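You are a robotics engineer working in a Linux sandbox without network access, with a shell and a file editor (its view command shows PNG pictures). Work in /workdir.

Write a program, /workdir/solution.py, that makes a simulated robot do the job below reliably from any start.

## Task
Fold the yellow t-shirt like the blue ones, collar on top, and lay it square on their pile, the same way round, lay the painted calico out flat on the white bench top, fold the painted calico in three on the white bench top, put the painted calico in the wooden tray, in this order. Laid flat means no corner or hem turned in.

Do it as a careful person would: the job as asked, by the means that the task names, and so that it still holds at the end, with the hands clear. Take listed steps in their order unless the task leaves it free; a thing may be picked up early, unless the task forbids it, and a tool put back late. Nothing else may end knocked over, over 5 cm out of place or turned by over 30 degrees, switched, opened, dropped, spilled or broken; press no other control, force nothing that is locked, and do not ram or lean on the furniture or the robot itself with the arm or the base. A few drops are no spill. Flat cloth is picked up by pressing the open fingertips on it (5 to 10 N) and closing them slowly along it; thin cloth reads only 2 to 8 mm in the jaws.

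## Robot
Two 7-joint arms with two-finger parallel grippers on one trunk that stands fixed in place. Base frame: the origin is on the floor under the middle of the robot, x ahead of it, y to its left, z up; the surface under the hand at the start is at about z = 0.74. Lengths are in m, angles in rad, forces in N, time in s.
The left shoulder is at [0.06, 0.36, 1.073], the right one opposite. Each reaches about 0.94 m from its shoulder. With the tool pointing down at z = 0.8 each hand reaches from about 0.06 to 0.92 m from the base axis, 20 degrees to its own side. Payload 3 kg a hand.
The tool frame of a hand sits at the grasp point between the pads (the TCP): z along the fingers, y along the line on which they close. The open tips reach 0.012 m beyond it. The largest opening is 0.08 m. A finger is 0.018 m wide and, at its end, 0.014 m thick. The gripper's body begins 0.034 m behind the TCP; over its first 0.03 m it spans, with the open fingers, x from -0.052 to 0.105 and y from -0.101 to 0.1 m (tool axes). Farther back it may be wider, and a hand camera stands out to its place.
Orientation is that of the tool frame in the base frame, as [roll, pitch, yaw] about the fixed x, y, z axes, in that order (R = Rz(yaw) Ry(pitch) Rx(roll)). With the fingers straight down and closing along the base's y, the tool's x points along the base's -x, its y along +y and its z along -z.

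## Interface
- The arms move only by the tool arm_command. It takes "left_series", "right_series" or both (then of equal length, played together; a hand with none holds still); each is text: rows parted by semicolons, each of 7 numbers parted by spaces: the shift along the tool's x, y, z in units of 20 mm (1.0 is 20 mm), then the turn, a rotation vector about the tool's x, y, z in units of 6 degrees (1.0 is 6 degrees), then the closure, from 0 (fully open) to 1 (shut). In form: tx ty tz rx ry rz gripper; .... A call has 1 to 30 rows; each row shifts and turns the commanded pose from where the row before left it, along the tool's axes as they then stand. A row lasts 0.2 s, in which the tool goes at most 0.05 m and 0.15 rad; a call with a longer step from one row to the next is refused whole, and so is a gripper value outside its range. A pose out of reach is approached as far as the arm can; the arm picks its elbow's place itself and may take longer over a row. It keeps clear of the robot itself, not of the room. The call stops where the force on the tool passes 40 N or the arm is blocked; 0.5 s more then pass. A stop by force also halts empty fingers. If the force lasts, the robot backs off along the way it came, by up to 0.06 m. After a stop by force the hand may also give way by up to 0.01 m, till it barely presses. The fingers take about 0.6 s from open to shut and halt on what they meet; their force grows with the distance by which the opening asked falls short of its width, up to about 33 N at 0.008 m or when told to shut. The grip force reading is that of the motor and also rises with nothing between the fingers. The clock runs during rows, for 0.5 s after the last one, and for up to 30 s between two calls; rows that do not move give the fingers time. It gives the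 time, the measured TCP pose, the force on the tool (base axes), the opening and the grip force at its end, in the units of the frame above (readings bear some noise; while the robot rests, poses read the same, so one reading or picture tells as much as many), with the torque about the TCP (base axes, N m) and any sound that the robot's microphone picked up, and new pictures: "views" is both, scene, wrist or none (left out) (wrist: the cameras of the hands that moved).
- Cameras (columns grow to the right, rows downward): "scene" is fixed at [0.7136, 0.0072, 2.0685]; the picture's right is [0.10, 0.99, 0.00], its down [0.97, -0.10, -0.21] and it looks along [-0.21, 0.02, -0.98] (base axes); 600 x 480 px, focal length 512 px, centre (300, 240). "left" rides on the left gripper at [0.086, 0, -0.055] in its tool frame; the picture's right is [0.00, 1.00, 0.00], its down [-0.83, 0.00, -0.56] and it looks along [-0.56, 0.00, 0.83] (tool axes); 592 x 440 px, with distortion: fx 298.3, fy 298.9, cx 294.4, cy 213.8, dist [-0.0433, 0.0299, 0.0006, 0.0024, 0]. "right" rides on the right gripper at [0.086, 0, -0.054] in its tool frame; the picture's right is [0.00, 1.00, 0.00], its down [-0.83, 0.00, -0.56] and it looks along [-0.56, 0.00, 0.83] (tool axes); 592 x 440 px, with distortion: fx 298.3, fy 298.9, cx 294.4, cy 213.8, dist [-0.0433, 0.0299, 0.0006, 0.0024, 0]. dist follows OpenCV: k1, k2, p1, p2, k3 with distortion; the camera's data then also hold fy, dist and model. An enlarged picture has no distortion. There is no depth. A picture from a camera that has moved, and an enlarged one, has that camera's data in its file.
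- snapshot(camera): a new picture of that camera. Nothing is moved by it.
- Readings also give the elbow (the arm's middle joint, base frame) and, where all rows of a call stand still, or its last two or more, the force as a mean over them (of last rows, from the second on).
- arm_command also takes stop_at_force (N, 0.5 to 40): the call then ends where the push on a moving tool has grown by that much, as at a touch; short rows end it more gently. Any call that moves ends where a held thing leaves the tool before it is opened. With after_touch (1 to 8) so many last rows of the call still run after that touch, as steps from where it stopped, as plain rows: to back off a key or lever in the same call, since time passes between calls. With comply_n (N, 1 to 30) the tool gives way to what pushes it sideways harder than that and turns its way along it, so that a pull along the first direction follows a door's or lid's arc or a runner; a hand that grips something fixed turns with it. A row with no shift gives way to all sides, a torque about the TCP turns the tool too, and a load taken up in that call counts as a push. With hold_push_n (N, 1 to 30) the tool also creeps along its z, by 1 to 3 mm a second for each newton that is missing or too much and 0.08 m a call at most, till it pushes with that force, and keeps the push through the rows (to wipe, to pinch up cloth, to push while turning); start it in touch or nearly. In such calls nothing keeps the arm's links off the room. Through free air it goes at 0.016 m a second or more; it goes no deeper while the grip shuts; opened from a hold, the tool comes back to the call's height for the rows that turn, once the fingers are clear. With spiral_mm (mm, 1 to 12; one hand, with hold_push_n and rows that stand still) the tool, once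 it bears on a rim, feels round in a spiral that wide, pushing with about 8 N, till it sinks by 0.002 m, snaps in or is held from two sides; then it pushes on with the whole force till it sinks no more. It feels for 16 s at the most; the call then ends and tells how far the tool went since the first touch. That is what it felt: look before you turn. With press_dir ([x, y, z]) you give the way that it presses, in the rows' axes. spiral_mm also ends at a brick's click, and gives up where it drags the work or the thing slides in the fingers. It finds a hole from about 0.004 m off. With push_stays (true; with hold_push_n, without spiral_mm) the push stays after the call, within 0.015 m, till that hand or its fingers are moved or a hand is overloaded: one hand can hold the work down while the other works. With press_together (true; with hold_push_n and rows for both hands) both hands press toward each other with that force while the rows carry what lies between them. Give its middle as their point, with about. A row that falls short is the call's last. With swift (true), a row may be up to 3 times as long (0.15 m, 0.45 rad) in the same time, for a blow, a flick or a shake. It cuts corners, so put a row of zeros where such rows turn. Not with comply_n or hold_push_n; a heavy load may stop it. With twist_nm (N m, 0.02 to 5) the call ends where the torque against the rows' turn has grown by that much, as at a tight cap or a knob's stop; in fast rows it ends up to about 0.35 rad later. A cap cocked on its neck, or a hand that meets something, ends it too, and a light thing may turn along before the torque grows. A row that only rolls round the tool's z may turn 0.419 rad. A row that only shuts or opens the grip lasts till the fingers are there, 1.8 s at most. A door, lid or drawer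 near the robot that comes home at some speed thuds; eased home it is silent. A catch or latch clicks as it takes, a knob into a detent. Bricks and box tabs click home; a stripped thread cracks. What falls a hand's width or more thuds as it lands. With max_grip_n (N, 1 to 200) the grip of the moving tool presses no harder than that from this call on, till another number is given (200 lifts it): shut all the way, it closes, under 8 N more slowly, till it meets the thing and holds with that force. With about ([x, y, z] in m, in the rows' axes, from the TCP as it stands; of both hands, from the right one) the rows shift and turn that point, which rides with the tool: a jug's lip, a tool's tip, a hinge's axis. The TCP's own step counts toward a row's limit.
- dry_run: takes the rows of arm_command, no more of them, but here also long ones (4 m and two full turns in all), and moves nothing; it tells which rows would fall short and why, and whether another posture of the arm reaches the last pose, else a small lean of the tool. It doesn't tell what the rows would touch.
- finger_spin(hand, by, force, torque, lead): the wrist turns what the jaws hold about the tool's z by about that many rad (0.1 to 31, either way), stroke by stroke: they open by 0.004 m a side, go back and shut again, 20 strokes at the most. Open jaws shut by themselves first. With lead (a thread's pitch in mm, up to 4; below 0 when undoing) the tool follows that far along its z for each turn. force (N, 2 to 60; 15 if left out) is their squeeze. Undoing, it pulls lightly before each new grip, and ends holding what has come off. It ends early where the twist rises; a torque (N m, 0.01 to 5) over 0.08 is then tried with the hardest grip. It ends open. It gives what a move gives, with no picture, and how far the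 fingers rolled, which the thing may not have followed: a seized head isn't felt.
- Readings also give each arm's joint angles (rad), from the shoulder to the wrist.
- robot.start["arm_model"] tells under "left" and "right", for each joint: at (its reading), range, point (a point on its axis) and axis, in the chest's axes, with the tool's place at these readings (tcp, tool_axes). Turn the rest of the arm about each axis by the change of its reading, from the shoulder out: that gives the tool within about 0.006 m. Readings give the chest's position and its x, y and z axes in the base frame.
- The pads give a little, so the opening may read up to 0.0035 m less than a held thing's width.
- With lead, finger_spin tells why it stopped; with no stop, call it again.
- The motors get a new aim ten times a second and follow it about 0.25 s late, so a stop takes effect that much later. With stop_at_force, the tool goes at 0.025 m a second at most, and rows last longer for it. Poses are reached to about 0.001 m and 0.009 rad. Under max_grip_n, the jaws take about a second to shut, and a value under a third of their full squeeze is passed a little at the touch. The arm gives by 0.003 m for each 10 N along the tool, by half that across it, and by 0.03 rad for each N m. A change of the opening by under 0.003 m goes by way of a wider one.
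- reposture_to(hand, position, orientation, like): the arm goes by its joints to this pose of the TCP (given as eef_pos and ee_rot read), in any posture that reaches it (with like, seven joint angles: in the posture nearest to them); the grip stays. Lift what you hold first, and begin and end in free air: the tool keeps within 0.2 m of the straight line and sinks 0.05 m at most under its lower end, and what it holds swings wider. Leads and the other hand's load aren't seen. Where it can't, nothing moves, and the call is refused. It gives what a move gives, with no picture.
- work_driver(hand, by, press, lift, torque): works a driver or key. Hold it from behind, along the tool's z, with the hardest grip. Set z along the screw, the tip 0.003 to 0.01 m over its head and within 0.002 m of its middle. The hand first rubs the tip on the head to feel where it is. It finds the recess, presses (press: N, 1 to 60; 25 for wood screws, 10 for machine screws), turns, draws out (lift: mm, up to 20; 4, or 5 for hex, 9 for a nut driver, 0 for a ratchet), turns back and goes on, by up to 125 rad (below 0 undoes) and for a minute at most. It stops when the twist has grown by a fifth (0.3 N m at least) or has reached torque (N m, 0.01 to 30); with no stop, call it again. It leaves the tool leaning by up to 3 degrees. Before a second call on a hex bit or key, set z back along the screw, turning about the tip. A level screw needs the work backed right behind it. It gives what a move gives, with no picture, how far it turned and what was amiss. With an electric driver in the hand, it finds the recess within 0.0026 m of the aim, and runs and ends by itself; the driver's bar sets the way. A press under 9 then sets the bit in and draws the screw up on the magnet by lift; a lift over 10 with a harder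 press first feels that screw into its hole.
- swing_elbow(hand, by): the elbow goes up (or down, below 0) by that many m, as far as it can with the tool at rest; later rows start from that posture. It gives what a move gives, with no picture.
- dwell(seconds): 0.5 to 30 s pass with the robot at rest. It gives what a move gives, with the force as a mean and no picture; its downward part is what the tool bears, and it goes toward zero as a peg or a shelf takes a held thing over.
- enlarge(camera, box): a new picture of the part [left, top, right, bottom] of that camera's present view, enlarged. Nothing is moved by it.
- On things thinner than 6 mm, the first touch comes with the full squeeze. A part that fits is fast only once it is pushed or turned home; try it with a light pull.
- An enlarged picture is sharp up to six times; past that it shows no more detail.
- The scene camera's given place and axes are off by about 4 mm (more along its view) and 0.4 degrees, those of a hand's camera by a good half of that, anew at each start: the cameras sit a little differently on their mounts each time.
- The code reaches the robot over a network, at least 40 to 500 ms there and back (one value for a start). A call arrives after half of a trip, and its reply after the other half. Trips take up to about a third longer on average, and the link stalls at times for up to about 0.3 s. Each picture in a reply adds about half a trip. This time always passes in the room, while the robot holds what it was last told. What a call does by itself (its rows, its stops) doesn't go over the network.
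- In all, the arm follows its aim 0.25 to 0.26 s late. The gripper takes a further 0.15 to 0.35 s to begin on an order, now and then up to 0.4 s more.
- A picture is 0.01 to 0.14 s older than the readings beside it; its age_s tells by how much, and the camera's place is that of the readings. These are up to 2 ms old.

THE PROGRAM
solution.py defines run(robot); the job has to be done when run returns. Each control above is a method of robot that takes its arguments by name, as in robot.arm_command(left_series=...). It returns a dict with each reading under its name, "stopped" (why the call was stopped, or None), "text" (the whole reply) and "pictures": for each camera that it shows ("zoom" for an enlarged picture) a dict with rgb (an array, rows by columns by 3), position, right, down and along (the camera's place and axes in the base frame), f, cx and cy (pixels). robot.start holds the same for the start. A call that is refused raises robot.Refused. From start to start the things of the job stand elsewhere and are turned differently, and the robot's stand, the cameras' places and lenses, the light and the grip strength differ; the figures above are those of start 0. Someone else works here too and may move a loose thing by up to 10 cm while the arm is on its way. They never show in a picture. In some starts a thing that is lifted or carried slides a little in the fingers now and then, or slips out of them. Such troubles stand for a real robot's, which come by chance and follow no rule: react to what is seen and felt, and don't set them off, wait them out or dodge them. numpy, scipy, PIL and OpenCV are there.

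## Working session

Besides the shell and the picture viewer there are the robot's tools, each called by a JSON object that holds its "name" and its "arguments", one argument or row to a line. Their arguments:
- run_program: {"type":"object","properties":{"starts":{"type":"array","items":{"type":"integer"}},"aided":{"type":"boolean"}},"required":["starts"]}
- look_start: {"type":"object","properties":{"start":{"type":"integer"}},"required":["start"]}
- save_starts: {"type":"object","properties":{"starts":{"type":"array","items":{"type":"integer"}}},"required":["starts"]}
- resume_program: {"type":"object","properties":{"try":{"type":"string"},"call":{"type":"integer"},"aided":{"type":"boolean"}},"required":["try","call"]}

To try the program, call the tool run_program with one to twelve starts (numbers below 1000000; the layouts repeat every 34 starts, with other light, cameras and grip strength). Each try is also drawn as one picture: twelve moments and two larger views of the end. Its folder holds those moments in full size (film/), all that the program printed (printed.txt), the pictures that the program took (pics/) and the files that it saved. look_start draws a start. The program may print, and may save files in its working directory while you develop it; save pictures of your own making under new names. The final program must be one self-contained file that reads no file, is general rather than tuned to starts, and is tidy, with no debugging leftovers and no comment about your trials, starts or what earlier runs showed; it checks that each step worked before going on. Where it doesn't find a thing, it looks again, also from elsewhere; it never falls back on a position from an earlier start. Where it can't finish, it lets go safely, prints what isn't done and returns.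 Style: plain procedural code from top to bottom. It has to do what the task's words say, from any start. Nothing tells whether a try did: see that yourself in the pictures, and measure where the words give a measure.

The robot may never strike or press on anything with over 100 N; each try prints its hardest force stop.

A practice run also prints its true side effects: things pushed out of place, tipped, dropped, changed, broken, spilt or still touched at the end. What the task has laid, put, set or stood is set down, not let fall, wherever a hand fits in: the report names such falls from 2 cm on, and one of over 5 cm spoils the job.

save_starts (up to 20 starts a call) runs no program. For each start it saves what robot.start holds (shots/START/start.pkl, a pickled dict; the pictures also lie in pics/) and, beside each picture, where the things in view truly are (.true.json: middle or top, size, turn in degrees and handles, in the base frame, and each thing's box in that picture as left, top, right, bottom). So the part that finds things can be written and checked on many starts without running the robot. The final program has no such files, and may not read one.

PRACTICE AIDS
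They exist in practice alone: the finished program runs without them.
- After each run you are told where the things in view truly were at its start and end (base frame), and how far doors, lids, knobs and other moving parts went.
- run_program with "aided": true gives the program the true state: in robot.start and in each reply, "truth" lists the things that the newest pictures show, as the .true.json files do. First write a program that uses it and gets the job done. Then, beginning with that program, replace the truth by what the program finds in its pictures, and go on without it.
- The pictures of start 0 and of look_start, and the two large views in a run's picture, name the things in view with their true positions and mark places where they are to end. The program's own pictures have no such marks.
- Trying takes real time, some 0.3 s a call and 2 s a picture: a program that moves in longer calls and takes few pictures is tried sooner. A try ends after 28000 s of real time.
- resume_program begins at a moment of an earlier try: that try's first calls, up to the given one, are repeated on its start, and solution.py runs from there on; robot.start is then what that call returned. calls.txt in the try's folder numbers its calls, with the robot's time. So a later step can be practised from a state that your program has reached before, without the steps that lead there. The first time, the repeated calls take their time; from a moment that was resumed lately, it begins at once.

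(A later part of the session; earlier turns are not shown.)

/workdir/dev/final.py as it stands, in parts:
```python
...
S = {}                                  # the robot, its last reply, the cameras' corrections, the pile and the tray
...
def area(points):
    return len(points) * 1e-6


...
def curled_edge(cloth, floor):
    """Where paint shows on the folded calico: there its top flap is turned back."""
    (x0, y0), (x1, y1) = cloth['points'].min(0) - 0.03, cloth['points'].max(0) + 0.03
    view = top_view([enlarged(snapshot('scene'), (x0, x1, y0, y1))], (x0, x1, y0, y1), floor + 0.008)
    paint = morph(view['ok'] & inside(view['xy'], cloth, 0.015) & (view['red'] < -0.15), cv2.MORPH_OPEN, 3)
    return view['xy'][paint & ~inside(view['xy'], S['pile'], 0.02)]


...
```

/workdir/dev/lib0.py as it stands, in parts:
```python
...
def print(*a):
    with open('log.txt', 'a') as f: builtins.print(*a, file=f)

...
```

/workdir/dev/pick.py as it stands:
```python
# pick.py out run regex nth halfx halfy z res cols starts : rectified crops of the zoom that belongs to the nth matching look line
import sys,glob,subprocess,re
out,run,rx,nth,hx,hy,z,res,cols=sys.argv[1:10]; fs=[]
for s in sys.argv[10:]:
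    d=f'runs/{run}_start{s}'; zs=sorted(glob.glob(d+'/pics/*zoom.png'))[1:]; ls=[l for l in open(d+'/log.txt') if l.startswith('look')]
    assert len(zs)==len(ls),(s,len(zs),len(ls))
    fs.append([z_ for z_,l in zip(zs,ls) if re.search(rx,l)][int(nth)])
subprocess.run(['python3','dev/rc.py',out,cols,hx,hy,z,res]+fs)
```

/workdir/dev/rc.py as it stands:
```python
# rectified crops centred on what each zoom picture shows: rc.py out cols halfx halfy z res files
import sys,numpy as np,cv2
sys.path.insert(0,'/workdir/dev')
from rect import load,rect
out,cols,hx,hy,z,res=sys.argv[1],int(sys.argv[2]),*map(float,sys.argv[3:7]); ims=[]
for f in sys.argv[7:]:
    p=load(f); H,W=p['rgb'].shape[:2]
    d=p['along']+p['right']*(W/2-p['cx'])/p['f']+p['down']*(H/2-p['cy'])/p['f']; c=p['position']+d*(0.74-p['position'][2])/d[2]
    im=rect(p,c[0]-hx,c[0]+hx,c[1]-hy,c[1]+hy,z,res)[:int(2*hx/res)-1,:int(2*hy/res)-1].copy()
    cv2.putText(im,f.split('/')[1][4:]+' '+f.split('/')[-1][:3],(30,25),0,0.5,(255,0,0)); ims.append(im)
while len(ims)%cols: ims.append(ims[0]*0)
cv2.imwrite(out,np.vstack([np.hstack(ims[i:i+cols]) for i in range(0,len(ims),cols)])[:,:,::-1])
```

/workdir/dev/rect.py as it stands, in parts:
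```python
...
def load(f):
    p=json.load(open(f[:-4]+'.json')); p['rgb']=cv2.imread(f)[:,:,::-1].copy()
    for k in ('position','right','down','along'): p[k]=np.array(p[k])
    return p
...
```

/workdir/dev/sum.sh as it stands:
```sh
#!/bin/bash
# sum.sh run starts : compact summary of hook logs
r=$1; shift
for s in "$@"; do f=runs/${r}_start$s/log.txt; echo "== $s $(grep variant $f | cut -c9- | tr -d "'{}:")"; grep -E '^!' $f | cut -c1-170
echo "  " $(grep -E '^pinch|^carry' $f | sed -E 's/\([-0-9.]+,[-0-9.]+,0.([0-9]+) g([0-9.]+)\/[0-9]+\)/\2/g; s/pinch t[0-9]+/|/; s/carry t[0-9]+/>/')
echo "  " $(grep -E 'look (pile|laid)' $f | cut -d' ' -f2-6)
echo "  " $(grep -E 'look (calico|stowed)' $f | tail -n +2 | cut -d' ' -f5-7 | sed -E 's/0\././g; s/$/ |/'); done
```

View /workdir/v1.png

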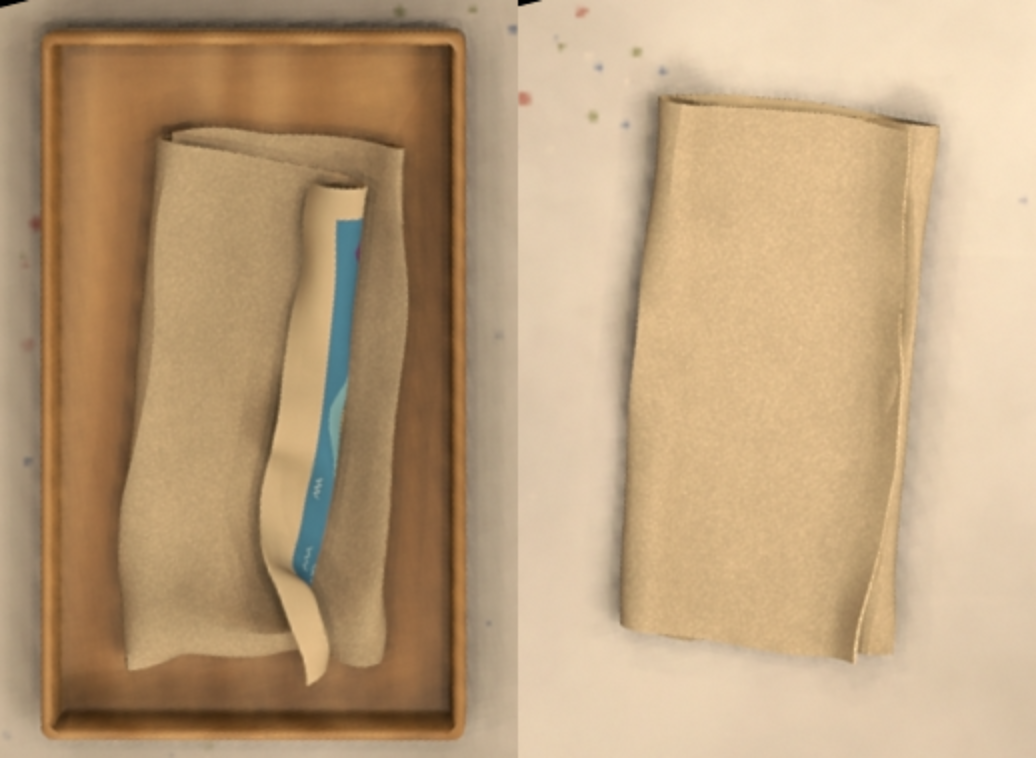

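```bash
cd /workdir; sed -i "s/if l.startswith('look')\]/if l.startswith(('look','curl','!CURL'))]/" dev/pick.py; python3 - <<'E'
import sys,json,cv2,numpy as np
sys.path.insert(0,'dev'); import final as F
def pic(f):
    d=json.load(open(f[:-4]+'.json')); d['rgb']=cv2.imread(f)[:,:,::-1]; d['camera']='scene'; return d
F.S.update(warp=np.eye(2,3),white={'scene':np.array([.09,.2])})
F.S['pile']={'mid':np.array([.4,-.3]),'u':F.X,'v':F.Y,'length':.2,'width':.18}
F.snapshot=lambda c:None
F.enlarged=lambda s,b:pic('runs/022_start5/pics/089_zoom.png')
tray={'mid':np.array([.462,.476]),'u':F.X,'v':F.Y,'length':.346,'width':.207,'points':np.array([[.289,.372],[.635,.58]])}
P=F.curled_edge(tray,.745); print(F.area(P),P.min(0),P.max(0))
E
```

```text
0.001958 [0.368 0.414] [0.547 0.448]
```

{"name": "run_program", "arguments": {
  "starts": [14,1,28,20,2,25,7,13,16,19,23,24]
}}

```text
start 14: the program ran to its end; ended at 360 s after 147 calls; force stops 0; side effects: none; picture: runs/023_start14/film.png
truly, at the start (base frame, m): yellow t-shirt middle [0.528, 0.07, 0.742]; painted calico middle [0.689, -0.356, 0.741]; white bench top top [0.597, 0.05, 0.74], turned -90.0 degrees; calico tray top [0.602, 0.513, 0.745], turned -180.0 degrees; folded blue t-shirt middle [0.402, -0.289, 0.771], turned -93.0 degrees; folded blue t-shirt middle [0.401, -0.288, 0.75], turned -95.0 degrees; wooden tray middle [0.602, 0.513, 0.752], turned -180.0 degrees
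truly, at the end (base frame, m): yellow t-shirt middle [0.39, -0.286, 0.795]; painted calico middle [0.588, 0.466, 0.754]; white bench top top [0.597, 0.05, 0.74], turned -90.0 degrees; calico tray top [0.602, 0.513, 0.745], turned -180.0 degrees
Not done: put the calico in the tray (it lies there, but an edge of it stays turned back)

start 1: the program ran to its end; ended at 408 s after 151 calls; force stops 0; side effects: none; picture: runs/023_start1/film.png
truly, at the start (base frame, m): yellow t-shirt middle [0.587, 0.088, 0.742]; painted calico middle [0.722, -0.366, 0.751]; white bench top top [0.647, 0.05, 0.74], turned -90.0 degrees; calico tray top [0.517, 0.475, 0.745], turned 0.0 degrees; folded blue t-shirt middle [0.453, -0.261, 0.771], turned -87.0 degrees; wooden tray middle [0.517, 0.475, 0.752], turned 0.0 degrees
truly, at the end (base frame, m): yellow t-shirt middle [0.444, -0.262, 0.795]; painted calico middle [0.514, 0.472, 0.749]; white bench top top [0.647, 0.05, 0.74], turned -90.0 degrees; calico tray top [0.517, 0.475, 0.745], turned 0.0 degrees
Done.

start 28: the program ran to its end; ended at 327 s after 133 calls; force stops 0; side effects: none; picture: runs/023_start28/film.png
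truly, at the start (base frame, m): yellow t-shirt middle [0.586, 0.185, 0.742]; painted calico middle [0.738, -0.236, 0.741]; white bench top top [0.647, 0.15, 0.74], turned -90.0 degrees; calico tray top [0.517, 0.575, 0.745], turned 0.0 degrees; folded blue t-shirt middle [0.452, -0.241, 0.771], turned -91.0 degrees; folded blue t-shirt middle [0.45, -0.24, 0.75], turned -94.0 degrees; wooden tray middle [0.517, 0.575, 0.752], turned 0.0 degrees
truly, at the end (base frame, m): yellow t-shirt middle [0.447, -0.241, 0.795]; painted calico middle [0.523, 0.554, 0.751]; white bench top top [0.647, 0.15, 0.74], turned -90.0 degrees; calico tray top [0.517, 0.575, 0.745], turned 0.0 degrees
Done.

start 20: the program ran to its end; ended at 353 s after 138 calls; force stops 0; side effects: none; picture: runs/023_start20/film.png
truly, at the start (base frame, m): yellow t-shirt middle [0.443, 0.133, 0.742]; painted calico middle [0.65, -0.325, 0.741]; white bench top top [0.547, 0.1, 0.74], turned -90.0 degrees; calico tray top [0.417, 0.525, 0.745], turned 0.0 degrees; folded blue t-shirt middle [0.353, -0.249, 0.771], turned -85.0 degrees; folded blue t-shirt middle [0.354, -0.243, 0.75], turned -88.0 degrees; wooden tray middle [0.417, 0.525, 0.752], turned 0.0 degrees
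truly, at the end (base frame, m): yellow t-shirt middle [0.343, -0.248, 0.795]; painted calico middle [0.406, 0.511, 0.751]; white bench top top [0.547, 0.1, 0.74], turned -90.0 degrees; calico tray top [0.417, 0.525, 0.745], turned 0.0 degrees
Done.

start 2: the program ran to its end; ended at 308 s after 117 calls; force stops 0; side effects: none; picture: runs/023_start2/film.png
truly, at the start (base frame, m): yellow t-shirt middle [0.528, 0.02, 0.742]; painted calico middle [0.672, -0.416, 0.751]; white bench top top [0.597, 0.0, 0.74], turned -90.0 degrees; calico tray top [0.732, 0.457, 0.745], turned 2.0 degrees; folded blue t-shirt middle [0.397, -0.367, 0.771], turned -89.0 degrees; folded blue t-shirt middle [0.395, -0.364, 0.75], turned -92.0 degrees; wooden tray middle [0.732, 0.457, 0.752], turned 2.0 degrees
truly, at the end (base frame, m): yellow t-shirt middle [0.663, 0.058, 0.759]; painted calico middle [0.672, -0.416, 0.751]; white bench top top [0.597, 0.0, 0.74], turned -90.0 degrees; calico tray top [0.732, 0.457, 0.745], turned 2.0 degrees
Not done: fold the yellow shirt and lay it on the pile (the folded shirt could not be lifted); lay the calico flat; fold the calico in three; put the calico in the tray

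start 25: the program ran to its end; ended at 290 s after 117 calls; force stops 0; side effects: none; picture: runs/023_start25/film.png
truly, at the start (base frame, m): yellow t-shirt middle [0.561, 0.028, 0.742]; painted calico middle [0.722, -0.416, 0.751]; white bench top top [0.647, 0.0, 0.74], turned -90.0 degrees; calico tray top [0.517, 0.425, 0.745], turned 0.0 degrees; folded blue t-shirt middle [0.448, -0.338, 0.771], turned -90.0 degrees; folded blue t-shirt middle [0.447, -0.336, 0.75], turned -93.0 degrees; wooden tray middle [0.517, 0.425, 0.752], turned 0.0 degrees
truly, at the end (base frame, m): yellow t-shirt middle [0.615, 0.05, 0.757]; painted calico middle [0.722, -0.416, 0.751]; white bench top top [0.647, 0.0, 0.74], turned -90.0 degrees; calico tray top [0.517, 0.425, 0.745], turned 0.0 degrees
Not done: fold the yellow shirt and lay it on the pile (it has come out of its folds); lay the calico flat; fold the calico in three; put the calico in the tray

start 7: the program ran to its end; ended at 374 s after 145 calls; force stops 0; side effects: none; picture: runs/023_start7/film.png
truly, at the start (base frame, m): yellow t-shirt middle [0.578, 0.24, 0.742]; painted calico middle [0.752, -0.198, 0.741]; white bench top top [0.647, 0.2, 0.74], turned -90.0 degrees; calico tray top [0.517, 0.625, 0.745], turned 0.0 degrees; folded blue t-shirt middle [0.451, -0.167, 0.771], turned -91.0 degrees; wooden tray middle [0.517, 0.625, 0.752], turned 0.0 degrees
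truly, at the end (base frame, m): yellow t-shirt middle [0.451, -0.167, 0.794]; painted calico middle [0.522, 0.631, 0.752]; white bench top top [0.647, 0.2, 0.74], turned -90.0 degrees; calico tray top [0.517, 0.625, 0.745], turned 0.0 degrees
Done.

start 13: the program ran to its end; ended at 341 s after 139 calls; force stops 0; side effects: none; picture: runs/023_start13/film.png
truly, at the start (base frame, m): yellow t-shirt middle [0.478, 0.02, 0.742]; painted calico middle [0.652, -0.435, 0.741]; white bench top top [0.547, 0.0, 0.74], turned -90.0 degrees; folded blue t-shirt middle [0.35, -0.357, 0.771], turned -89.0 degrees; folded blue t-shirt middle [0.348, -0.354, 0.75], turned -92.0 degrees
truly, at the end (base frame, m): yellow t-shirt middle [0.339, -0.359, 0.797]; painted calico middle [0.454, 0.471, 0.75]; white bench top top [0.547, 0.0, 0.74], turned -90.0 degrees; calico tray top [0.446, 0.476, 0.745], turned -178.0 degrees
Done.

start 16: the program ran to its end; ended at 235 s after 93 calls; force stops 0; side effects: none; picture: runs/023_start16/film.png
truly, at the start (base frame, m): yellow t-shirt middle [0.578, 0.22, 0.742]; painted calico middle [0.744, -0.213, 0.741]; white bench top top [0.647, 0.2, 0.74], turned -90.0 degrees; calico tray top [0.511, 0.655, 0.745], turned 172.0 degrees; folded blue t-shirt middle [0.451, -0.187, 0.771], turned -88.0 degrees; folded blue t-shirt middle [0.45, -0.183, 0.75], turned -90.0 degrees; wooden tray middle [0.511, 0.655, 0.752], turned 172.0 degrees
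truly, at the end (base frame, m): yellow t-shirt middle [0.464, -0.179, 0.791]; painted calico middle [0.731, -0.206, 0.741]; white bench top top [0.647, 0.2, 0.74], turned -90.0 degrees; calico tray top [0.511, 0.655, 0.745], turned 172.0 degrees
Not done: fold the yellow shirt and lay it on the pile (it doesn't lie square on the pile); lay the calico flat; fold the calico in three; put the calico in the tray

start 19: the program ran to its end; ended at 360 s after 144 calls; force stops 0; side effects: none; picture: runs/023_start19/film.png
truly, at the start (base frame, m): yellow t-shirt middle [0.528, 0.07, 0.742]; painted calico middle [0.724, -0.364, 0.741]; white bench top top [0.597, 0.05, 0.74], turned -90.0 degrees; calico tray top [0.494, 0.529, 0.745], turned 2.0 degrees; folded blue t-shirt middle [0.402, -0.321, 0.771], turned -89.0 degrees; folded blue t-shirt middle [0.4, -0.317, 0.75], turned -91.0 degrees; wooden tray middle [0.494, 0.529, 0.752], turned 2.0 degrees
truly, at the end (base frame, m): yellow t-shirt middle [0.378, -0.319, 0.794]; painted calico middle [0.489, 0.527, 0.75]; white bench top top [0.597, 0.05, 0.74], turned -90.0 degrees; calico tray top [0.494, 0.529, 0.745], turned 2.0 degrees
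Done.

start 23: the program ran to its end; ended at 376 s after 146 calls; force stops 0; side effects: none; picture: runs/023_start23/film.png
truly, at the start (base frame, m): yellow t-shirt middle [0.478, 0.07, 0.742]; painted calico middle [0.657, -0.379, 0.741]; white bench top top [0.547, 0.05, 0.74], turned -90.0 degrees; calico tray top [0.474, 0.455, 0.745], turned -177.0 degrees; folded blue t-shirt middle [0.355, -0.3, 0.771], turned -85.0 degrees; folded blue t-shirt middle [0.356, -0.294, 0.75], turned -87.0 degrees; wooden tray middle [0.474, 0.455, 0.752], turned -177.0 degrees
truly, at the end (base frame, m): yellow t-shirt middle [0.337, -0.301, 0.795]; painted calico middle [0.474, 0.453, 0.75]; white bench top top [0.547, 0.05, 0.74], turned -90.0 degrees; calico tray top [0.474, 0.455, 0.745], turned -177.0 degrees
Done.

start 24: the program ran to its end; ended at 390 s after 147 calls; force stops 0; side effects: none; picture: runs/023_start24/film.png
truly, at the start (base frame, m): yellow t-shirt middle [0.528, 0.07, 0.742]; painted calico middle [0.704, -0.391, 0.741]; white bench top top [0.597, 0.05, 0.74], turned -90.0 degrees; calico tray top [0.551, 0.478, 0.745], turned -167.0 degrees; folded blue t-shirt middle [0.409, -0.319, 0.771], turned -88.0 degrees; wooden tray middle [0.551, 0.478, 0.752], turned -167.0 degrees
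truly, at the end (base frame, m): yellow t-shirt middle [0.416, -0.314, 0.797]; painted calico middle [0.546, 0.475, 0.756]; white bench top top [0.597, 0.05, 0.74], turned -90.0 degrees; calico tray top [0.551, 0.478, 0.745], turned -167.0 degrees
Done.
```

```bash
cd /workdir; bash dev/sum.sh 023 14 1 28 20 2 25 7 13 16 19 23 24; for s in 2 25 16; do echo == $s; cut -c1-150 runs/023_start$s/log.txt; done
```

```text
== 14 
!CURL 13.3
!CURL 4.3
!CURL 4.2
!CURL 7.9
   | l2.3 r2.4 > l2.3 r2.4 | l2.7 r2.8 > l2.2 r2.8 | l3.1 r3.1 > l3.1 r3.1 | l7.5 r7.9 > l8.0 r7.3 | l2.6 r2.1 > l2.6 r2.1 | l2.2 r2.4 > l2.5 r2.4 | l6.1 > l4.8
   pile (0.401,-0.287) a-3.3 L0.207/0.209 W0.181/0.183 laid_packet (0.398,-0.287) a-3.1 L0.218/0.221 W0.191/0.197
   L.368/.429 W.270/.286 A.0971 | L.418/.434 W.268/.282 A.1132 | L.417/.432 W.267/.281 A.1129 | L.276/.289 W.266/.275 A.0742 | L.139/.148 W.275/.278 A.0384 | L.140/.148 W.275/.278 A.0384 | L.252/.268 W.126/.141 A.0291 |
== 1 
   | l2.9 r2.2 > l2.9 r2.2 | l3.1 r3.3 > l3.1 r3.3 | l3.2 r7.5 > l3.2 r3.0 | l7.3 r7.3 > l7.1 r6.9 | l2.4 r2.3 > l2.4 r2.3 | l2.4 r5.7 > l2.4 r2.6 | l7.0 > l5.5
   pile (0.451,-0.262) a1.9 L0.208/0.211 W0.176/0.179 laid_packet (0.451,-0.261) a3.6 L0.216/0.219 W0.182/0.192
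   L.269/.282 W.220/.263 A.0605 | L.390/.402 W.254/.273 A.0954 | L.391/.411 W.254/.275 A.0967 | L.412/.431 W.256/.272 A.1068 | L.415/.431 W.258/.274 A.1085 | L.415/.426 W.259/.279 A.1092 | L.278/.287 W.270/.279 A.0750 | L.151/.155 W.278/.282 A.0408 | L.151/.155 W.278/.282 A.0408 | L.266/.271 W.154/.158 A.0397 |
== 28 
   | l3.2 r3.2 > l2.9 r3.2 | l3.0 r4.0 > l2.8 r4.1 | l2.8 r4.2 > l2.8 r4.2 | l6.8 r6.7 > l6.5 r6.5 | l2.7 r2.3 > l2.7 r2.3 | l2.6 r2.4 > l2.6 r2.4 | l4.8 > l4.3
   pile (0.450,-0.237) a-1.7 L0.218/0.222 W0.177/0.179 laid_packet (0.457,-0.242) a-3.7 L0.217/0.220 W0.193/0.204
   L.418/.434 W.268/.281 A.1134 | L.418/.432 W.267/.281 A.1132 | L.416/.432 W.266/.280 A.1125 | L.275/.286 W.266/.274 A.0736 | L.138/.146 W.274/.277 A.0380 | L.138/.146 W.274/.277 A.0380 | L.267/.273 W.131/.137 A.0339 |
== 20 
   | l2.8 r3.2 > l2.8 r2.6 | l2.3 r3.2 > l2.4 r3.2 | l3.7 r3.6 > l3.5 r3.6 | l8.4 r8.3 > l7.6 r7.6 | l2.3 r2.5 > l2.3 r2.5 | l2.6 r2.5 > l2.6 r2.5 | l4.4 > l4.1
   pile (0.352,-0.249) a4.4 L0.208/0.209 W0.178/0.180 laid_packet (0.354,-0.253) a3.4 L0.227/0.232 W0.180/0.182
   L.418/.434 W.267/.281 A.1133 | L.417/.432 W.266/.281 A.1128 | L.417/.432 W.267/.281 A.1130 | L.278/.288 W.265/.275 A.0747 | L.138/.146 W.274/.276 A.0380 | L.138/.146 W.274/.276 A.0380 | L.262/.269 W.143/.149 A.0345 |
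== 2 
!REACH left  (row 10: joint 1 at its end (1 is at the shoulder); short by 0.032 m and 0.035 rad)
!SEND None t182 l(0.492,-0.151,1.0244 g7.5/13) r(0.501,-0.311,1.0269 g7.5/16)
!CARRY t187 l(0.575,0.112,0.7674 g7.6/14) r(0.578,-0.031,0.7622 g7.8/16)
!REACH left  (row 9: joint 1 at its end (1 is at the shoulder); short by 0.009 m and 0.0 rad)
!SEND None t217 l(0.507,-0.144,1.0243 g7.9/13) r(0.505,-0.286,1.0249 g8.1/20)
!CARRY t222 l(0.610,0.116,0.7652 g8.0/14) r(0.610,-0.018,0.7676 g8.1/20)
!REACH left  (row 9: joint 1 at its end (1 is at the shoulder); short by 0.009 m and 0.0 rad)
!SEND None t258 l(0.522,-0.137,1.0256 g7.6/18) r(0.523,-0.284,1.0243 g7.0/10)
!CARRY t263 l(0.652,0.112,0.7692 g7.7/20) r(0.652,-0.023,0.7643 g7.1/10)
!REACH left  (row 10: joint 1 at its end (1 is at the shoulder); short by 0.028 m and 0.035 rad)
!SEND None t293 l(0.543,-0.129,1.0240 g3.5/22) r(0.534,-0.291,1.0190 g7.4/17)
!CARRY t299 l(0.709,0.125,0.7649 g2.8/22) r(0.694,-0.009,0.7693 g7.4/18)
   | l2.9 r3.2 > l2.7 r3.2 | l2.6 r3.1 > l2.6 r2.8 | l3.7 r3.3 > l3.4 r3.2 | l8.1 r8.1 | l8.9 r8.3 | l7.8 r7.8 | l4.6 r7.9
   pile (0.393,-0.366) a0.1 L0.210/0.212 W0.178/0.179
  
== 25 
!REACH left  (row 10: joint 1 at its end (1 is at the shoulder); short by 0.019 m and 0.017 rad)
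!SEND None t171 l(0.523,-0.144,1.0245 g7.5/20) r(0.533,-0.292,1.0234 g7.7/17)
!CARRY t176 l(0.558,0.113,0.7627 g7.6/21) r(0.569,-0.022,0.7644 g7.9/18)
!REACH left  (row 10: joint 1 at its end (1 is at the shoulder); short by 0.022 m and 0.017 rad)
!SEND None t204 l(0.529,-0.141,1.0222 g7.2/21) r(0.546,-0.290,1.0234 g7.2/20)
!CARRY t209 l(0.585,0.122,0.7643 g7.2/21) r(0.606,-0.014,0.7663 g7.2/20)
!REACH left  (row 9: joint 1 at its end (1 is at the shoulder); short by 0.019 m and 0.017 rad)
!SEND None t237 l(0.539,-0.135,1.0226 g6.5/19) r(0.552,-0.284,1.0214 g7.3/16)
!CARRY t242 l(0.611,0.126,0.7632 g6.5/19) r(0.632,-0.007,0.7663 g7.5/17)
!REACH left  (row 9: joint 1 at its end (1 is at the shoulder); short by 0.026 m and 0.035 rad)
!SEND None t275 l(0.550,-0.130,1.0259 g6.8/11) r(0.562,-0.283,1.0251 g7.4/16)
!CARRY t280 l(0.636,0.137,0.7639 g7.1/11) r(0.665,-0.001,0.7687 g7.5/16)
   | l3.6 r3.7 > l3.5 r3.7 | l3.6 r4.0 > l3.5 r4.0 | l4.6 r4.3 > l4.6 r4.2 | l7.7 r8.2 | l7.5 r8.1 | l6.9 r8.0 | l7.5 r8.0
   pile (0.442,-0.333) a-1.0 L0.206/0.208 W0.179/0.181
  
== 7 
   | l2.8 r3.1 > l2.6 r3.1 | l2.3 r3.3 > l2.3 r3.3 | l3.2 r3.8 > l3.1 r3.8 | l8.8 r6.9 > l8.0 r7.0 | l2.4 r2.4 > l2.4 r2.4 | l2.3 r2.5 > l2.3 r2.5 | l8.5 > l6.3
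   pile (0.451,-0.166) a-1.8 L0.208/0.210 W0.179/0.181 laid_packet (0.460,-0.168) a-2.8 L0.221/0.222 W0.189/0.198
   L.374/.415 W.279/.362 A.1028 | L.418/.429 W.265/.278 A.1105 | L.417/.432 W.266/.278 A.1123 | L.276/.289 W.268/.273 A.0742 | L.276/.288 W.270/.273 A.0745 | L.139/.148 W.275/.277 A.0387 | L.139/.148 W.274/.277 A.0387 | L.253/.259 W.147/.156 A.0363 |
== 13 
   | l3.2 r3.6 > l2.8 r3.6 | l2.9 r2.3 > l2.9 r2.3 | l3.8 r4.1 > l3.8 r4.1 | l7.5 r7.4 > l7.6 r7.3 | l2.7 r2.4 > l2.7 r2.4 | l2.7 r2.4 > l2.7 r2.4 | l6.9 > l5.1
   pile (0.350,-0.357) a-0.2 L0.207/0.209 W0.180/0.180 laid_packet (0.350,-0.361) a-1.7 L0.216/0.223 W0.180/0.187
   L.349/.413 W.279/.364 A.0972 | L.419/.435 W.268/.283 A.1137 | L.418/.432 W.266/.280 A.1129 | L.278/.290 W.267/.277 A.0749 | L.138/.147 W.274/.276 A.0382 | L.138/.147 W.274/.276 A.0382 | L.266/.269 W.134/.147 A.0352 |
== 16 
!PINCH t192 l(0.618,0.131,0.8176 g30.0/0) r(0.600,-0.005,0.8152 g29.7/0)
!REACH left  (row 9: the arm would meet the other arm; short by 0.015 m and 0.0 rad)
   | l2.6 r3.5 > l2.3 r3.5 | l2.6 r2.4 > l2.6 r2.1 | l4.4 r3.4 > l4.2 r3.4 | l2.5 r6.2 > l2.4 r6.3
   pile (0.451,-0.187) a1.6 L0.208/0.210 W0.175/0.176 laid_packet (0.470,-0.170) a-7.1 L0.223/0.232 W0.258/0.269
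  
== 19 
!PINCH t175 l(0.571,0.119,0.8146 g44.8/0) r(0.575,-0.019,0.8174 g45.1/0)
   | l3.0 r3.1 > l2.7 r2.7 | l4.1 r2.9 > l3.8 r2.9 | l3.5 r3.6 > l3.5 r3.2 | l9.0 r8.6 > l7.8 r7.5 | l2.7 r2.4 > l2.7 r2.4 | l2.5 r2.6 > l2.5 r2.6 | l7.7 > l6.4
   pile (0.394,-0.318) a0.2 L0.212/0.215 W0.180/0.181 laid_packet (0.381,-0.317) a2.8 L0.218/0.220 W0.191/0.201
   L.419/.436 W.267/.281 A.1122 | L.417/.431 W.266/.280 A.1121 | L.414/.427 W.266/.280 A.1122 | L.278/.289 W.270/.275 A.0751 | L.140/.150 W.277/.280 A.0388 | L.140/.150 W.277/.280 A.0388 | L.260/.265 W.151/.155 A.0382 |
== 23 
!PINCH t182 l(0.574,0.104,0.8166 g45.2/0) r(0.579,-0.032,0.8162 g44.8/0)
!SEND stopped in row 12 (left hand): the held thing left the tool; the commanded pose is now the t200 l(0.574,0.103,0.7591 g25.5/0) r(0.579,-0.030,0.7590 g21.5/2)
   | l2.8 r3.9 > l3.1 r4.0 | l2.6 r2.5 > l2.6 r2.5 | l3.2 r3.0 > l3.2 r3.0 | l6.9 r7.2 > l6.5 r7.3 | l2.6 r2.3 > l2.6 r2.5 | l2.4 r2.4 > l2.4 r2.4 | l8.1 > l5.9
   pile (0.350,-0.302) a3.9 L0.212/0.215 W0.181/0.183 laid_packet (0.344,-0.308) a0.1 L0.221/0.223 W0.182/0.184
   L.417/.434 W.268/.282 A.1107 | L.420/.435 W.267/.283 A.1138 | L.417/.430 W.268/.284 A.1134 | L.280/.291 W.270/.276 A.0757 | L.138/.147 W.277/.278 A.0385 | L.138/.147 W.276/.278 A.0385 | L.263/.269 W.137/.142 A.0362 |
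== 24 
!REACH left  (row 19: the arm would meet the other arm; short by 0.005 m and 0.0 rad)
!REACH left  (row 10: joint 1 at its end (1 is at the shoulder); short by 0.024 m and 0.017 rad)
!SEND None t191 l(0.509,-0.142,1.0234 g6.6/34) r(0.516,-0.294,1.0251 g7.2/20)
!CARRY t197 l(0.568,0.116,0.7643 g6.6/34) r(0.582,-0.023,0.7635 g7.2/20)
!REACH left  (row 3: the arm would meet the other arm; short by 0.008 m and 0.0 rad)
!SEND None t223 l(0.600,0.113,0.7582 g1.9/45) r(0.594,-0.024,0.7594 g7.0/18)
   | l3.0 r2.8 > l2.8 r2.8 | l2.4 r3.3 > l2.4 r2.9 | l3.6 r4.0 > l3.9 r4.0 | l6.3 r7.2 | l1.9 r7.0 > l1.9 r6.7 | l2.2 r2.3 > l2.2 r2.3 | l2.7 r2.5 > l2.7 r2.5 | l7.2 > l5.6
   pile (0.404,-0.320) a1.4 L0.207/0.208 W0.180/0.182 laid_packet (0.414,-0.324) a12.0 L0.222/0.246 W0.206/0.222
   L.308/.383 W.291/.436 A.0939 | L.408/.423 W.268/.274 A.1090 | L.411/.424 W.268/.274 A.1100 | L.277/.282 W.268/.275 A.0737 | L.142/.156 W.273/.276 A.0394 | L.142/.156 W.273/.276 A.0394 | L.254/.262 W.114/.136 A.0284 |
== 2
warp [ 1.0007 -0.0022  0.0018  0.0022  1.0007  0.0042] {'left': [0.09, 0.15], 'right': [0.07, 0.14], 'scene': [0.08, 0.13]}
look pile (0.393,-0.366) a0.1 L0.210/0.212 W0.178/0.179 A0.0368
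look tray (0.733,0.456) a2.3 L0.350/0.351 W0.209/0.210 A0.0734
look shirt (0.511,0.019) a-0.3 L0.430/0.446 W0.330/0.514 A0.1582
edge r 3
edge l 3
pinch t28 l(0.622,0.259,0.7544 g2.9/9) r(0.319,0.177,0.7547 g3.2/9)
carry t31 l(0.621,-0.004,0.7600 g2.7/10) r(0.316,0.076,0.7594 g3.2/9)
look shirt (0.504,-0.003) a-1.2 L0.429/0.448 W0.255/0.342 A0.1169
press t51 l(0.682,0.041,0.7554 g59.5/0) r(0.402,0.082,0.7553 g59.9/0)
look shirt (0.526,0.058) a-1.4 L0.427/0.448 W0.257/0.341 A0.1168
edge r 2
edge l 1
pinch t74 l(0.631,-0.138,0.7546 g2.6/9) r(0.336,-0.057,0.7545 g3.1/10)
carry t78 l(0.632,0.130,0.7601 g2.6/9) r(0.336,0.051,0.7591 g2.8/10)
look shirt (0.528,0.086) a0.3 L0.429/0.442 W0.178/0.182 A0.0759
look calico (0.667,-0.420) a86.5 L0.269/0.279 W0.219/0.265 A0.0606
look shirt (0.528,0.086) a0.4 L0.429/0.442 W0.178/0.182 A0.0759
press t100 l(0.667,0.040,0.7581 g59.8/0) r(0.386,0.042,0.7571 g59.7/0)
look shirt (0.525,0.043) a-0.0 L0.428/0.441 W0.177/0.180 A0.0760
edge l 0
edge r 1
pinch t119 l(0.321,0.110,0.7562 g3.7/22) r(0.319,-0.025,0.7561 g3.3/22)
carry t124 l(0.718,0.111,0.7672 g3.4/22) r(0.719,-0.024,0.7700 g3.2/22)
look shirt (0.630,0.043) a-0.7 L0.214/0.219 W0.178/0.181 A0.0380
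press t152 r(0.481,0.040,0.7636 g80.2/0)
look packet (0.476,0.040) a2.1 L0.217/0.218 W0.180/0.182 A0.0390
edge l 22
edge r 1
pinch t175 l(0.574,0.108,0.7591 g8.1/16) r(0.577,-0.024,0.7597 g8.1/17)
follow [ 0.393 -0.366]
!REACH left  (row 10: joint 1 at its end (1 is at the shoulder); short by 0.032 m and 0.035 rad)
!SEND None t182 l(0.492,-0.151,1.0244 g7.5/13) r(0.501,-0.311,1.0269 g7.5/16)
!CARRY t187 l(0.575,0.112,0.7674 g7.6/14) r(0.578,-0.031,0.7622 g7.8/16)
look packet (0.520,0.044) a0.5 L0.201/0.204 W0.199/0.203 A0.0392
edge l None
edge r -3
pinch t210 l(0.610,0.115,0.7597 g8.9/15) r(0.610,-0.022,0.7613 g8.3/21)
follow [ 0.393 -0.366]
!REACH left  (row 9: joint 1 at its end (1 is at the shoulder); short by 0.009 m and 0.0 rad)
!SEND None t217 l(0.507,-0.144,1.0243 g7.9/13) r(0.505,-0.286,1.0249 g8.1/20)
!CARRY t222 l(0.610,0.116,0.7652 g8.0/14) r(0.610,-0.018,0.7676 g8.1/20)
look packet (0.566,0.049) a-3.1 L0.200/0.206 W0.208/0.219 A0.0395
edge l -9
edge r -22
pinch t249 l(0.653,0.113,0.7622 g7.8/20) r(0.653,-0.025,0.7603 g7.8/12)
follow [ 0.393 -0.366]
!REACH left  (row 9: joint 1 at its end (1 is at the shoulder); short by 0.009 m and 0.0 rad)
!SEND None t258 l(0.522,-0.137,1.0256 g7.6/18) r(0.523,-0.284,1.0243 g7.0/10)
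!CARRY t263 l(0.652,0.112,0.7692 g7.7/20) r(0.652,-0.023,0.7643 g7.1/10)
look packet (0.617,0.061) a-1.4 L0.193/0.199 W0.214/0.225 A0.0392
edge l 5
edge r -12
pinch t286 l(0.711,0.124,0.7614 g4.6/22) r(0.692,-0.009,0.7614 g7.9/19)
follow [ 0.393 -0.366]
!REACH left  (row 10: joint 1 at its end (1 is at the shoulder); short by 0.028 m and 0.035 rad)
!SEND None t293 l(0.543,-0.129,1.0240 g3.5/22) r(0.534,-0.291,1.0190 g7.4/17)
!CARRY t299 l(0.709,0.125,0.7649 g2.8/22) r(0.694,-0.009,0.7693 g7.4/18)
look packet (0.640,0.057) a8.7 L0.241/0.259 W0.215/0.220 A0.0494
end t307  2348
== 25
warp [ 9.999e-01 -2.000e-04  1.260e-02  2.000e-04  9.999e-01  6.400e-03] {'left': [0.08, 0.16], 'right': [0.07, 0.14], 'scene': [0.15, 0.19]}
look pile (0.442,-0.333) a-1.0 L0.206/0.208 W0.179/0.181 A0.0363
look tray (0.513,0.425) a-0.0 L0.347/0.347 W0.207/0.207 A0.0723
look shirt (0.540,0.028) a0.0 L0.429/0.443 W0.330/0.512 A0.1573
edge r 2
edge l -2
pinch t21 l(0.645,0.263,0.7542 g3.6/23) r(0.347,0.187,0.7548 g3.7/21)
carry t24 l(0.642,0.002,0.7610 g3.5/23) r(0.347,0.087,0.7597 g3.7/21)
look shirt (0.533,0.006) a-1.8 L0.428/0.447 W0.255/0.343 A0.1168
press t43 l(0.683,0.050,0.7561 g59.3/0) r(0.402,0.091,0.7562 g59.2/0)
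look shirt (0.527,0.069) a-0.8 L0.429/0.449 W0.255/0.344 A0.1173
edge r 3
edge l 3
pinch t62 l(0.639,-0.131,0.7545 g3.6/18) r(0.336,-0.050,0.7545 g4.0/23)
carry t65 l(0.636,0.134,0.7603 g3.5/19) r(0.336,0.060,0.7616 g4.0/23)
look shirt (0.527,0.095) a0.9 L0.428/0.443 W0.175/0.182 A0.0748
look calico (0.712,-0.416) a86.6 L0.267/0.278 W0.218/0.257 A0.0587
look shirt (0.527,0.095) a0.9 L0.428/0.443 W0.175/0.182 A0.0748
press t90 l(0.666,0.040,0.7586 g60.2/0) r(0.387,0.041,0.7571 g59.9/0)
look shirt (0.526,0.042) a-0.3 L0.428/0.442 W0.174/0.177 A0.0744
edge l -5
edge r -4
pinch t108 l(0.327,0.110,0.7562 g4.6/23) r(0.325,-0.023,0.7564 g4.3/14)
carry t112 l(0.725,0.109,0.7675 g4.6/23) r(0.723,-0.024,0.7693 g4.2/14)
look shirt (0.641,0.041) a-0.4 L0.219/0.223 W0.174/0.176 A0.0375
press t143 r(0.480,0.040,0.7627 g79.8/0)
look packet (0.466,0.043) a2.1 L0.217/0.220 W0.175/0.177 A0.0375
edge l 24
edge r 2
pinch t164 l(0.561,0.113,0.7589 g7.7/21) r(0.569,-0.021,0.7595 g8.2/19)
follow [ 0.442 -0.333]
!REACH left  (row 10: joint 1 at its end (1 is at the shoulder); short by 0.019 m and 0.017 rad)
!SEND None t171 l(0.523,-0.144,1.0245 g7.5/20) r(0.533,-0.292,1.0234 g7.7/17)
!CARRY t176 l(0.558,0.113,0.7627 g7.6/21) r(0.569,-0.022,0.7644 g7.9/18)
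look packet (0.507,0.045) a5.9 L0.190/0.194 W0.187/0.195 A0.0348
edge l 25
edge r 7
pinch t197 l(0.586,0.121,0.7591 g7.5/21) r(0.606,-0.013,0.7605 g8.1/23)
follow [ 0.442 -0.333]
!REACH left  (row 10: joint 1 at its end (1 is at the shoulder); short by 0.022 m and 0.017 rad)
!SEND None t204 l(0.529,-0.141,1.0222 g7.2/21) r(0.546,-0.290,1.0234 g7.2/20)
!CARRY t209 l(0.585,0.122,0.7643 g7.2/21) r(0.606,-0.014,0.7663 g7.2/20)
look packet (0.534,0.047) a8.3 L0.186/0.189 W0.196/0.206 A0.0358
edge l 5
edge r 5
pinch t230 l(0.612,0.126,0.7598 g6.9/20) r(0.632,-0.006,0.7605 g8.0/17)
follow [ 0.442 -0.333]
!REACH left  (row 9: joint 1 at its end (1 is at the shoulder); short by 0.019 m and 0.017 rad)
!SEND None t237 l(0.539,-0.135,1.0226 g6.5/19) r(0.552,-0.284,1.0214 g7.3/16)
!CARRY t242 l(0.611,0.126,0.7632 g6.5/19) r(0.632,-0.007,0.7663 g7.5/17)
look packet (0.564,0.051) a10.5 L0.185/0.190 W0.204/0.218 A0.0367
edge l 4
edge r 8
pinch t269 l(0.637,0.134,0.7582 g7.5/12) r(0.666,0.000,0.7618 g8.0/18)
follow [ 0.442 -0.333]
!REACH left  (row 9: joint 1 at its end (1 is at the shoulder); short by 0.026 m and 0.035 rad)
!SEND None t275 l(0.550,-0.130,1.0259 g6.8/11) r(0.562,-0.283,1.0251 g7.4/16)
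!CARRY t280 l(0.636,0.137,0.7639 g7.1/11) r(0.665,-0.001,0.7687 g7.5/16)
look packet (0.597,0.052) a7.7 L0.176/0.189 W0.203/0.224 A0.0350
end t290  2354
== 16
warp [ 1.0006e+00 -1.0000e-03 -2.0000e-03  1.0000e-03  1.0006e+00  3.1000e-03] {'left': [0.12, 0.17], 'right': [0.11, 0.18], 'scene': [0.09, 0.16]}
look pile (0.451,-0.187) a1.6 L0.208/0.210 W0.175/0.176 A0.0357
look tray (0.514,0.651) a-8.6 L0.348/0.349 W0.210/0.210 A0.0729
look shirt (0.563,0.218) a0.0 L0.426/0.444 W0.329/0.486 A0.1556
press t18 l(0.720,0.218,0.7549 g59.5/0) r(0.451,0.203,0.7549 g59.7/0)
look shirt (0.561,0.211) a3.6 L0.426/0.445 W0.325/0.479 A0.1528
edge r 4
edge l 4
pinch t37 l(0.651,0.453,0.7544 g2.6/37) r(0.365,0.356,0.7546 g3.5/37)
carry t40 l(0.665,0.203,0.7593 g2.3/37) r(0.369,0.262,0.7601 g3.5/38)
look shirt (0.557,0.195) a2.1 L0.429/0.445 W0.249/0.334 A0.1142
press t61 l(0.688,0.224,0.7549 g60.3/0) r(0.407,0.265,0.7556 g60.6/0)
look shirt (0.531,0.245) a-0.7 L0.429/0.445 W0.249/0.340 A0.1144
edge r 2
edge l 0
pinch t79 l(0.630,0.050,0.7543 g2.6/31) r(0.337,0.130,0.7545 g2.4/24)
carry t83 l(0.631,0.313,0.7625 g2.6/31) r(0.337,0.229,0.7589 g2.1/24)
look shirt (0.533,0.263) a0.6 L0.432/0.446 W0.176/0.179 A0.0760
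look calico (0.747,-0.266) a90.5 L0.311/0.324 W0.268/0.274 A0.0840
look shirt (0.533,0.263) a0.6 L0.432/0.446 W0.176/0.178 A0.0760
press t111 l(0.673,0.074,0.7572 g60.4/0) r(0.394,0.074,0.7570 g60.4/0)
look shirt (0.533,0.072) a0.4 L0.431/0.444 W0.177/0.179 A0.0759
edge l 2
edge r 3
pinch t133 l(0.325,0.138,0.7566 g4.4/6) r(0.325,0.002,0.7559 g3.4/37)
carry t138 l(0.727,0.142,0.7679 g4.2/5) r(0.726,0.001,0.7675 g3.4/37)
look shirt (0.644,0.069) a-0.1 L0.216/0.221 W0.182/0.187 A0.0388
press t165 r(0.481,0.073,0.7637 g80.1/0)
look packet (0.481,0.062) a-0.4 L0.217/0.219 W0.179/0.182 A0.0388
edge l 18
edge r 0
!PINCH t192 l(0.618,0.131,0.8176 g30.0/0) r(0.600,-0.005,0.8152 g29.7/0)
look packet (0.494,0.060) a0.7 L0.218/0.221 W0.179/0.181 A0.0389
edge l 15
edge r -3
pinch t213 l(0.607,0.127,0.7586 g2.5/37) r(0.593,-0.006,0.7591 g6.2/14)
follow [ 0.451 -0.187]
carry t226 l(0.380,-0.119,0.8096 g2.4/38) r(0.381,-0.251,0.8088 g6.3/14)
!REACH left  (row 9: the arm would meet the other arm; short by 0.015 m and 0.0 rad)
look laid_packet (0.470,-0.170) a-7.1 L0.223/0.232 W0.258/0.269 A0.0525
end t234  1891
```

```bash
cd /workdir; grep -n "" runs/023_start2/calls.txt | sed -n 55,80p | cut -c1-260; ls runs | grep 019; for s in 14 1 28 20 7 13 19 23 24; do echo $s $(grep -E '^edge' runs/023_start$s/log.txt | cut -d' ' -f2,3 | tr '\n' ' '); done; for d in runs/019_*; do echo $d $(grep -E 'look pile' $d/log.txt | cut -c1-40) $(grep -c joint $d/log.txt); done
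```

```text
55:55 127.4 s arm_command
56:56 132.8 s arm_command
57:57 133.1 s snapshot
58:58 133.7 s enlarge
59:59 139.2 s arm_command
60:60 141.6 s arm_command
61:61 148.3 s arm_command
62:62 152.1 s arm_command
63:63 158.3 s arm_command
64:64 158.6 s snapshot
65:65 159.1 s enlarge
66:66 167.0 s arm_command
67:67 167.2 s snapshot
68:68 167.6 s snapshot
69:69 170.2 s arm_command
70:70 174.8 s arm_command
71:71 175.0 s snapshot
72:72 178.8 s arm_command
73:73 181.8 s arm_command
74:74 187.1 s arm_command
75:75 191.4 s arm_command
76:76 196.2 s arm_command
77:77 196.4 s snapshot
78:78 196.9 s enlarge
79:79 202.1 s arm_command
80:80 202.3 s snapshot
019_start1
019_start11
019_start14
019_start16
019_start19
019_start20
019_start22
019_start23
019_start28
019_start4
019_start7
019_start8
14 r 5 l 1 r 0 l 7 l 1 r 1 l 24 r -2 l 2 r -4 l 2 r 5 l 0
1 r 3 l 4 r 3 l 0 l -1 r -2 l 23 r 5 l -1 r 0 l 3 r 2 l -1
28 r 1 l 2 r 6 l 4 l 1 r 4 l None r -1 l 1 r 3 l 1 r 1 l 2
20 r 5 l -2 r 0 l 4 l 1 r 0 l 26 r 1 l 3 r -1 l 2 r 3 l 2
7 r 4 l 1 r 2 l 6 l 0 r 2 l 21 r 0 l 0 r 0 l 4 r 3 l 1
13 r 2 l 6 r 2 l 4 l 5 r 3 l -7 r -4 l 0 r -3 l 1 r 2 l 5
19 r 2 l 4 r 2 l -2 l -7 r -3 l None r None l 25 r None l 0 r 0 l 3 r 3 l -6
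23 r 5 l 5 r -1 l -2 l 1 r -1 l None r None l None r 3 l -3 r -4 l 3 r 5 l -1
24 r 1 l -3 r 1 l -2 l -5 r -3 l None r 2 l 17 r 4 l -1 r -4 l 2 r 1 l -5
runs/019_start1 look pile (0.451,-0.262) a1.9 L0.208/0.2 0
runs/019_start11 look pile (0.447,-0.380) a-0.7 L0.208/0. 0
runs/019_start14 look pile (0.401,-0.286) a-3.3 L0.207/0. 0
runs/019_start16 look pile (0.451,-0.187) a1.6 L0.208/0.2 0
runs/019_start19 look pile (0.394,-0.318) a0.1 L0.212/0.2 0
runs/019_start20 look pile (0.352,-0.249) a4.5 L0.208/0.2 0
runs/019_start22 look pile (0.397,-0.364) a-3.3 L0.209/0. 0
runs/019_start23 look pile (0.350,-0.302) a3.9 L0.212/0.2 0
runs/019_start28 look pile (0.450,-0.237) a-1.7 L0.218/0. 0
runs/019_start4 look pile (0.402,-0.269) a1.6 L0.216/0.2 0
runs/019_start7 look pile (0.451,-0.166) a-1.7 L0.207/0. 0
runs/019_start8 look pile (0.453,-0.263) a2.9 L0.212/0.2 0
```

```bash
cd /workdir; python3 dev/pick.py v1.png 023 laid 0 0.17 0.14 0.79 0.0008 5 14 1 28 20 7 13 16 19 23 24; python3 dev/pick.py v2.png 023 'curl|CURL' -1 0.2 0.14 0.75 0.0009 5 14 1 28 20 7 13 19 23 24; cat dev/rc.py
```

```text
# rectified crops centred on what each zoom picture shows: rc.py out cols halfx halfy z res files
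import sys,numpy as np,cv2
sys.path.insert(0,'/workdir/dev')
from rect import load,rect
out,cols,hx,hy,z,res=sys.argv[1],int(sys.argv[2]),*map(float,sys.argv[3:7]); ims=[]
for f in sys.argv[7:]:
    p=load(f); H,W=p['rgb'].shape[:2]
    d=p['along']+p['right']*(W/2-p['cx'])/p['f']+p['down']*(H/2-p['cy'])/p['f']; c=p['position']+d*(0.74-p['position'][2])/d[2]
    im=rect(p,c[0]-hx,c[0]+hx,c[1]-hy,c[1]+hy,z,res)[:int(2*hx/res)-1,:int(2*hy/res)-1].copy()
    cv2.putText(im,f.split('/')[1][4:]+' '+f.split('/')[-1][:3],(30,25),0,0.5,(255,0,0)); ims.append(im)
while len(ims)%cols: ims.append(ims[0]*0)
cv2.imwrite(out,np.vstack([np.hstack(ims[i:i+cols]) for i in range(0,len(ims),cols)])[:,:,::-1])
```

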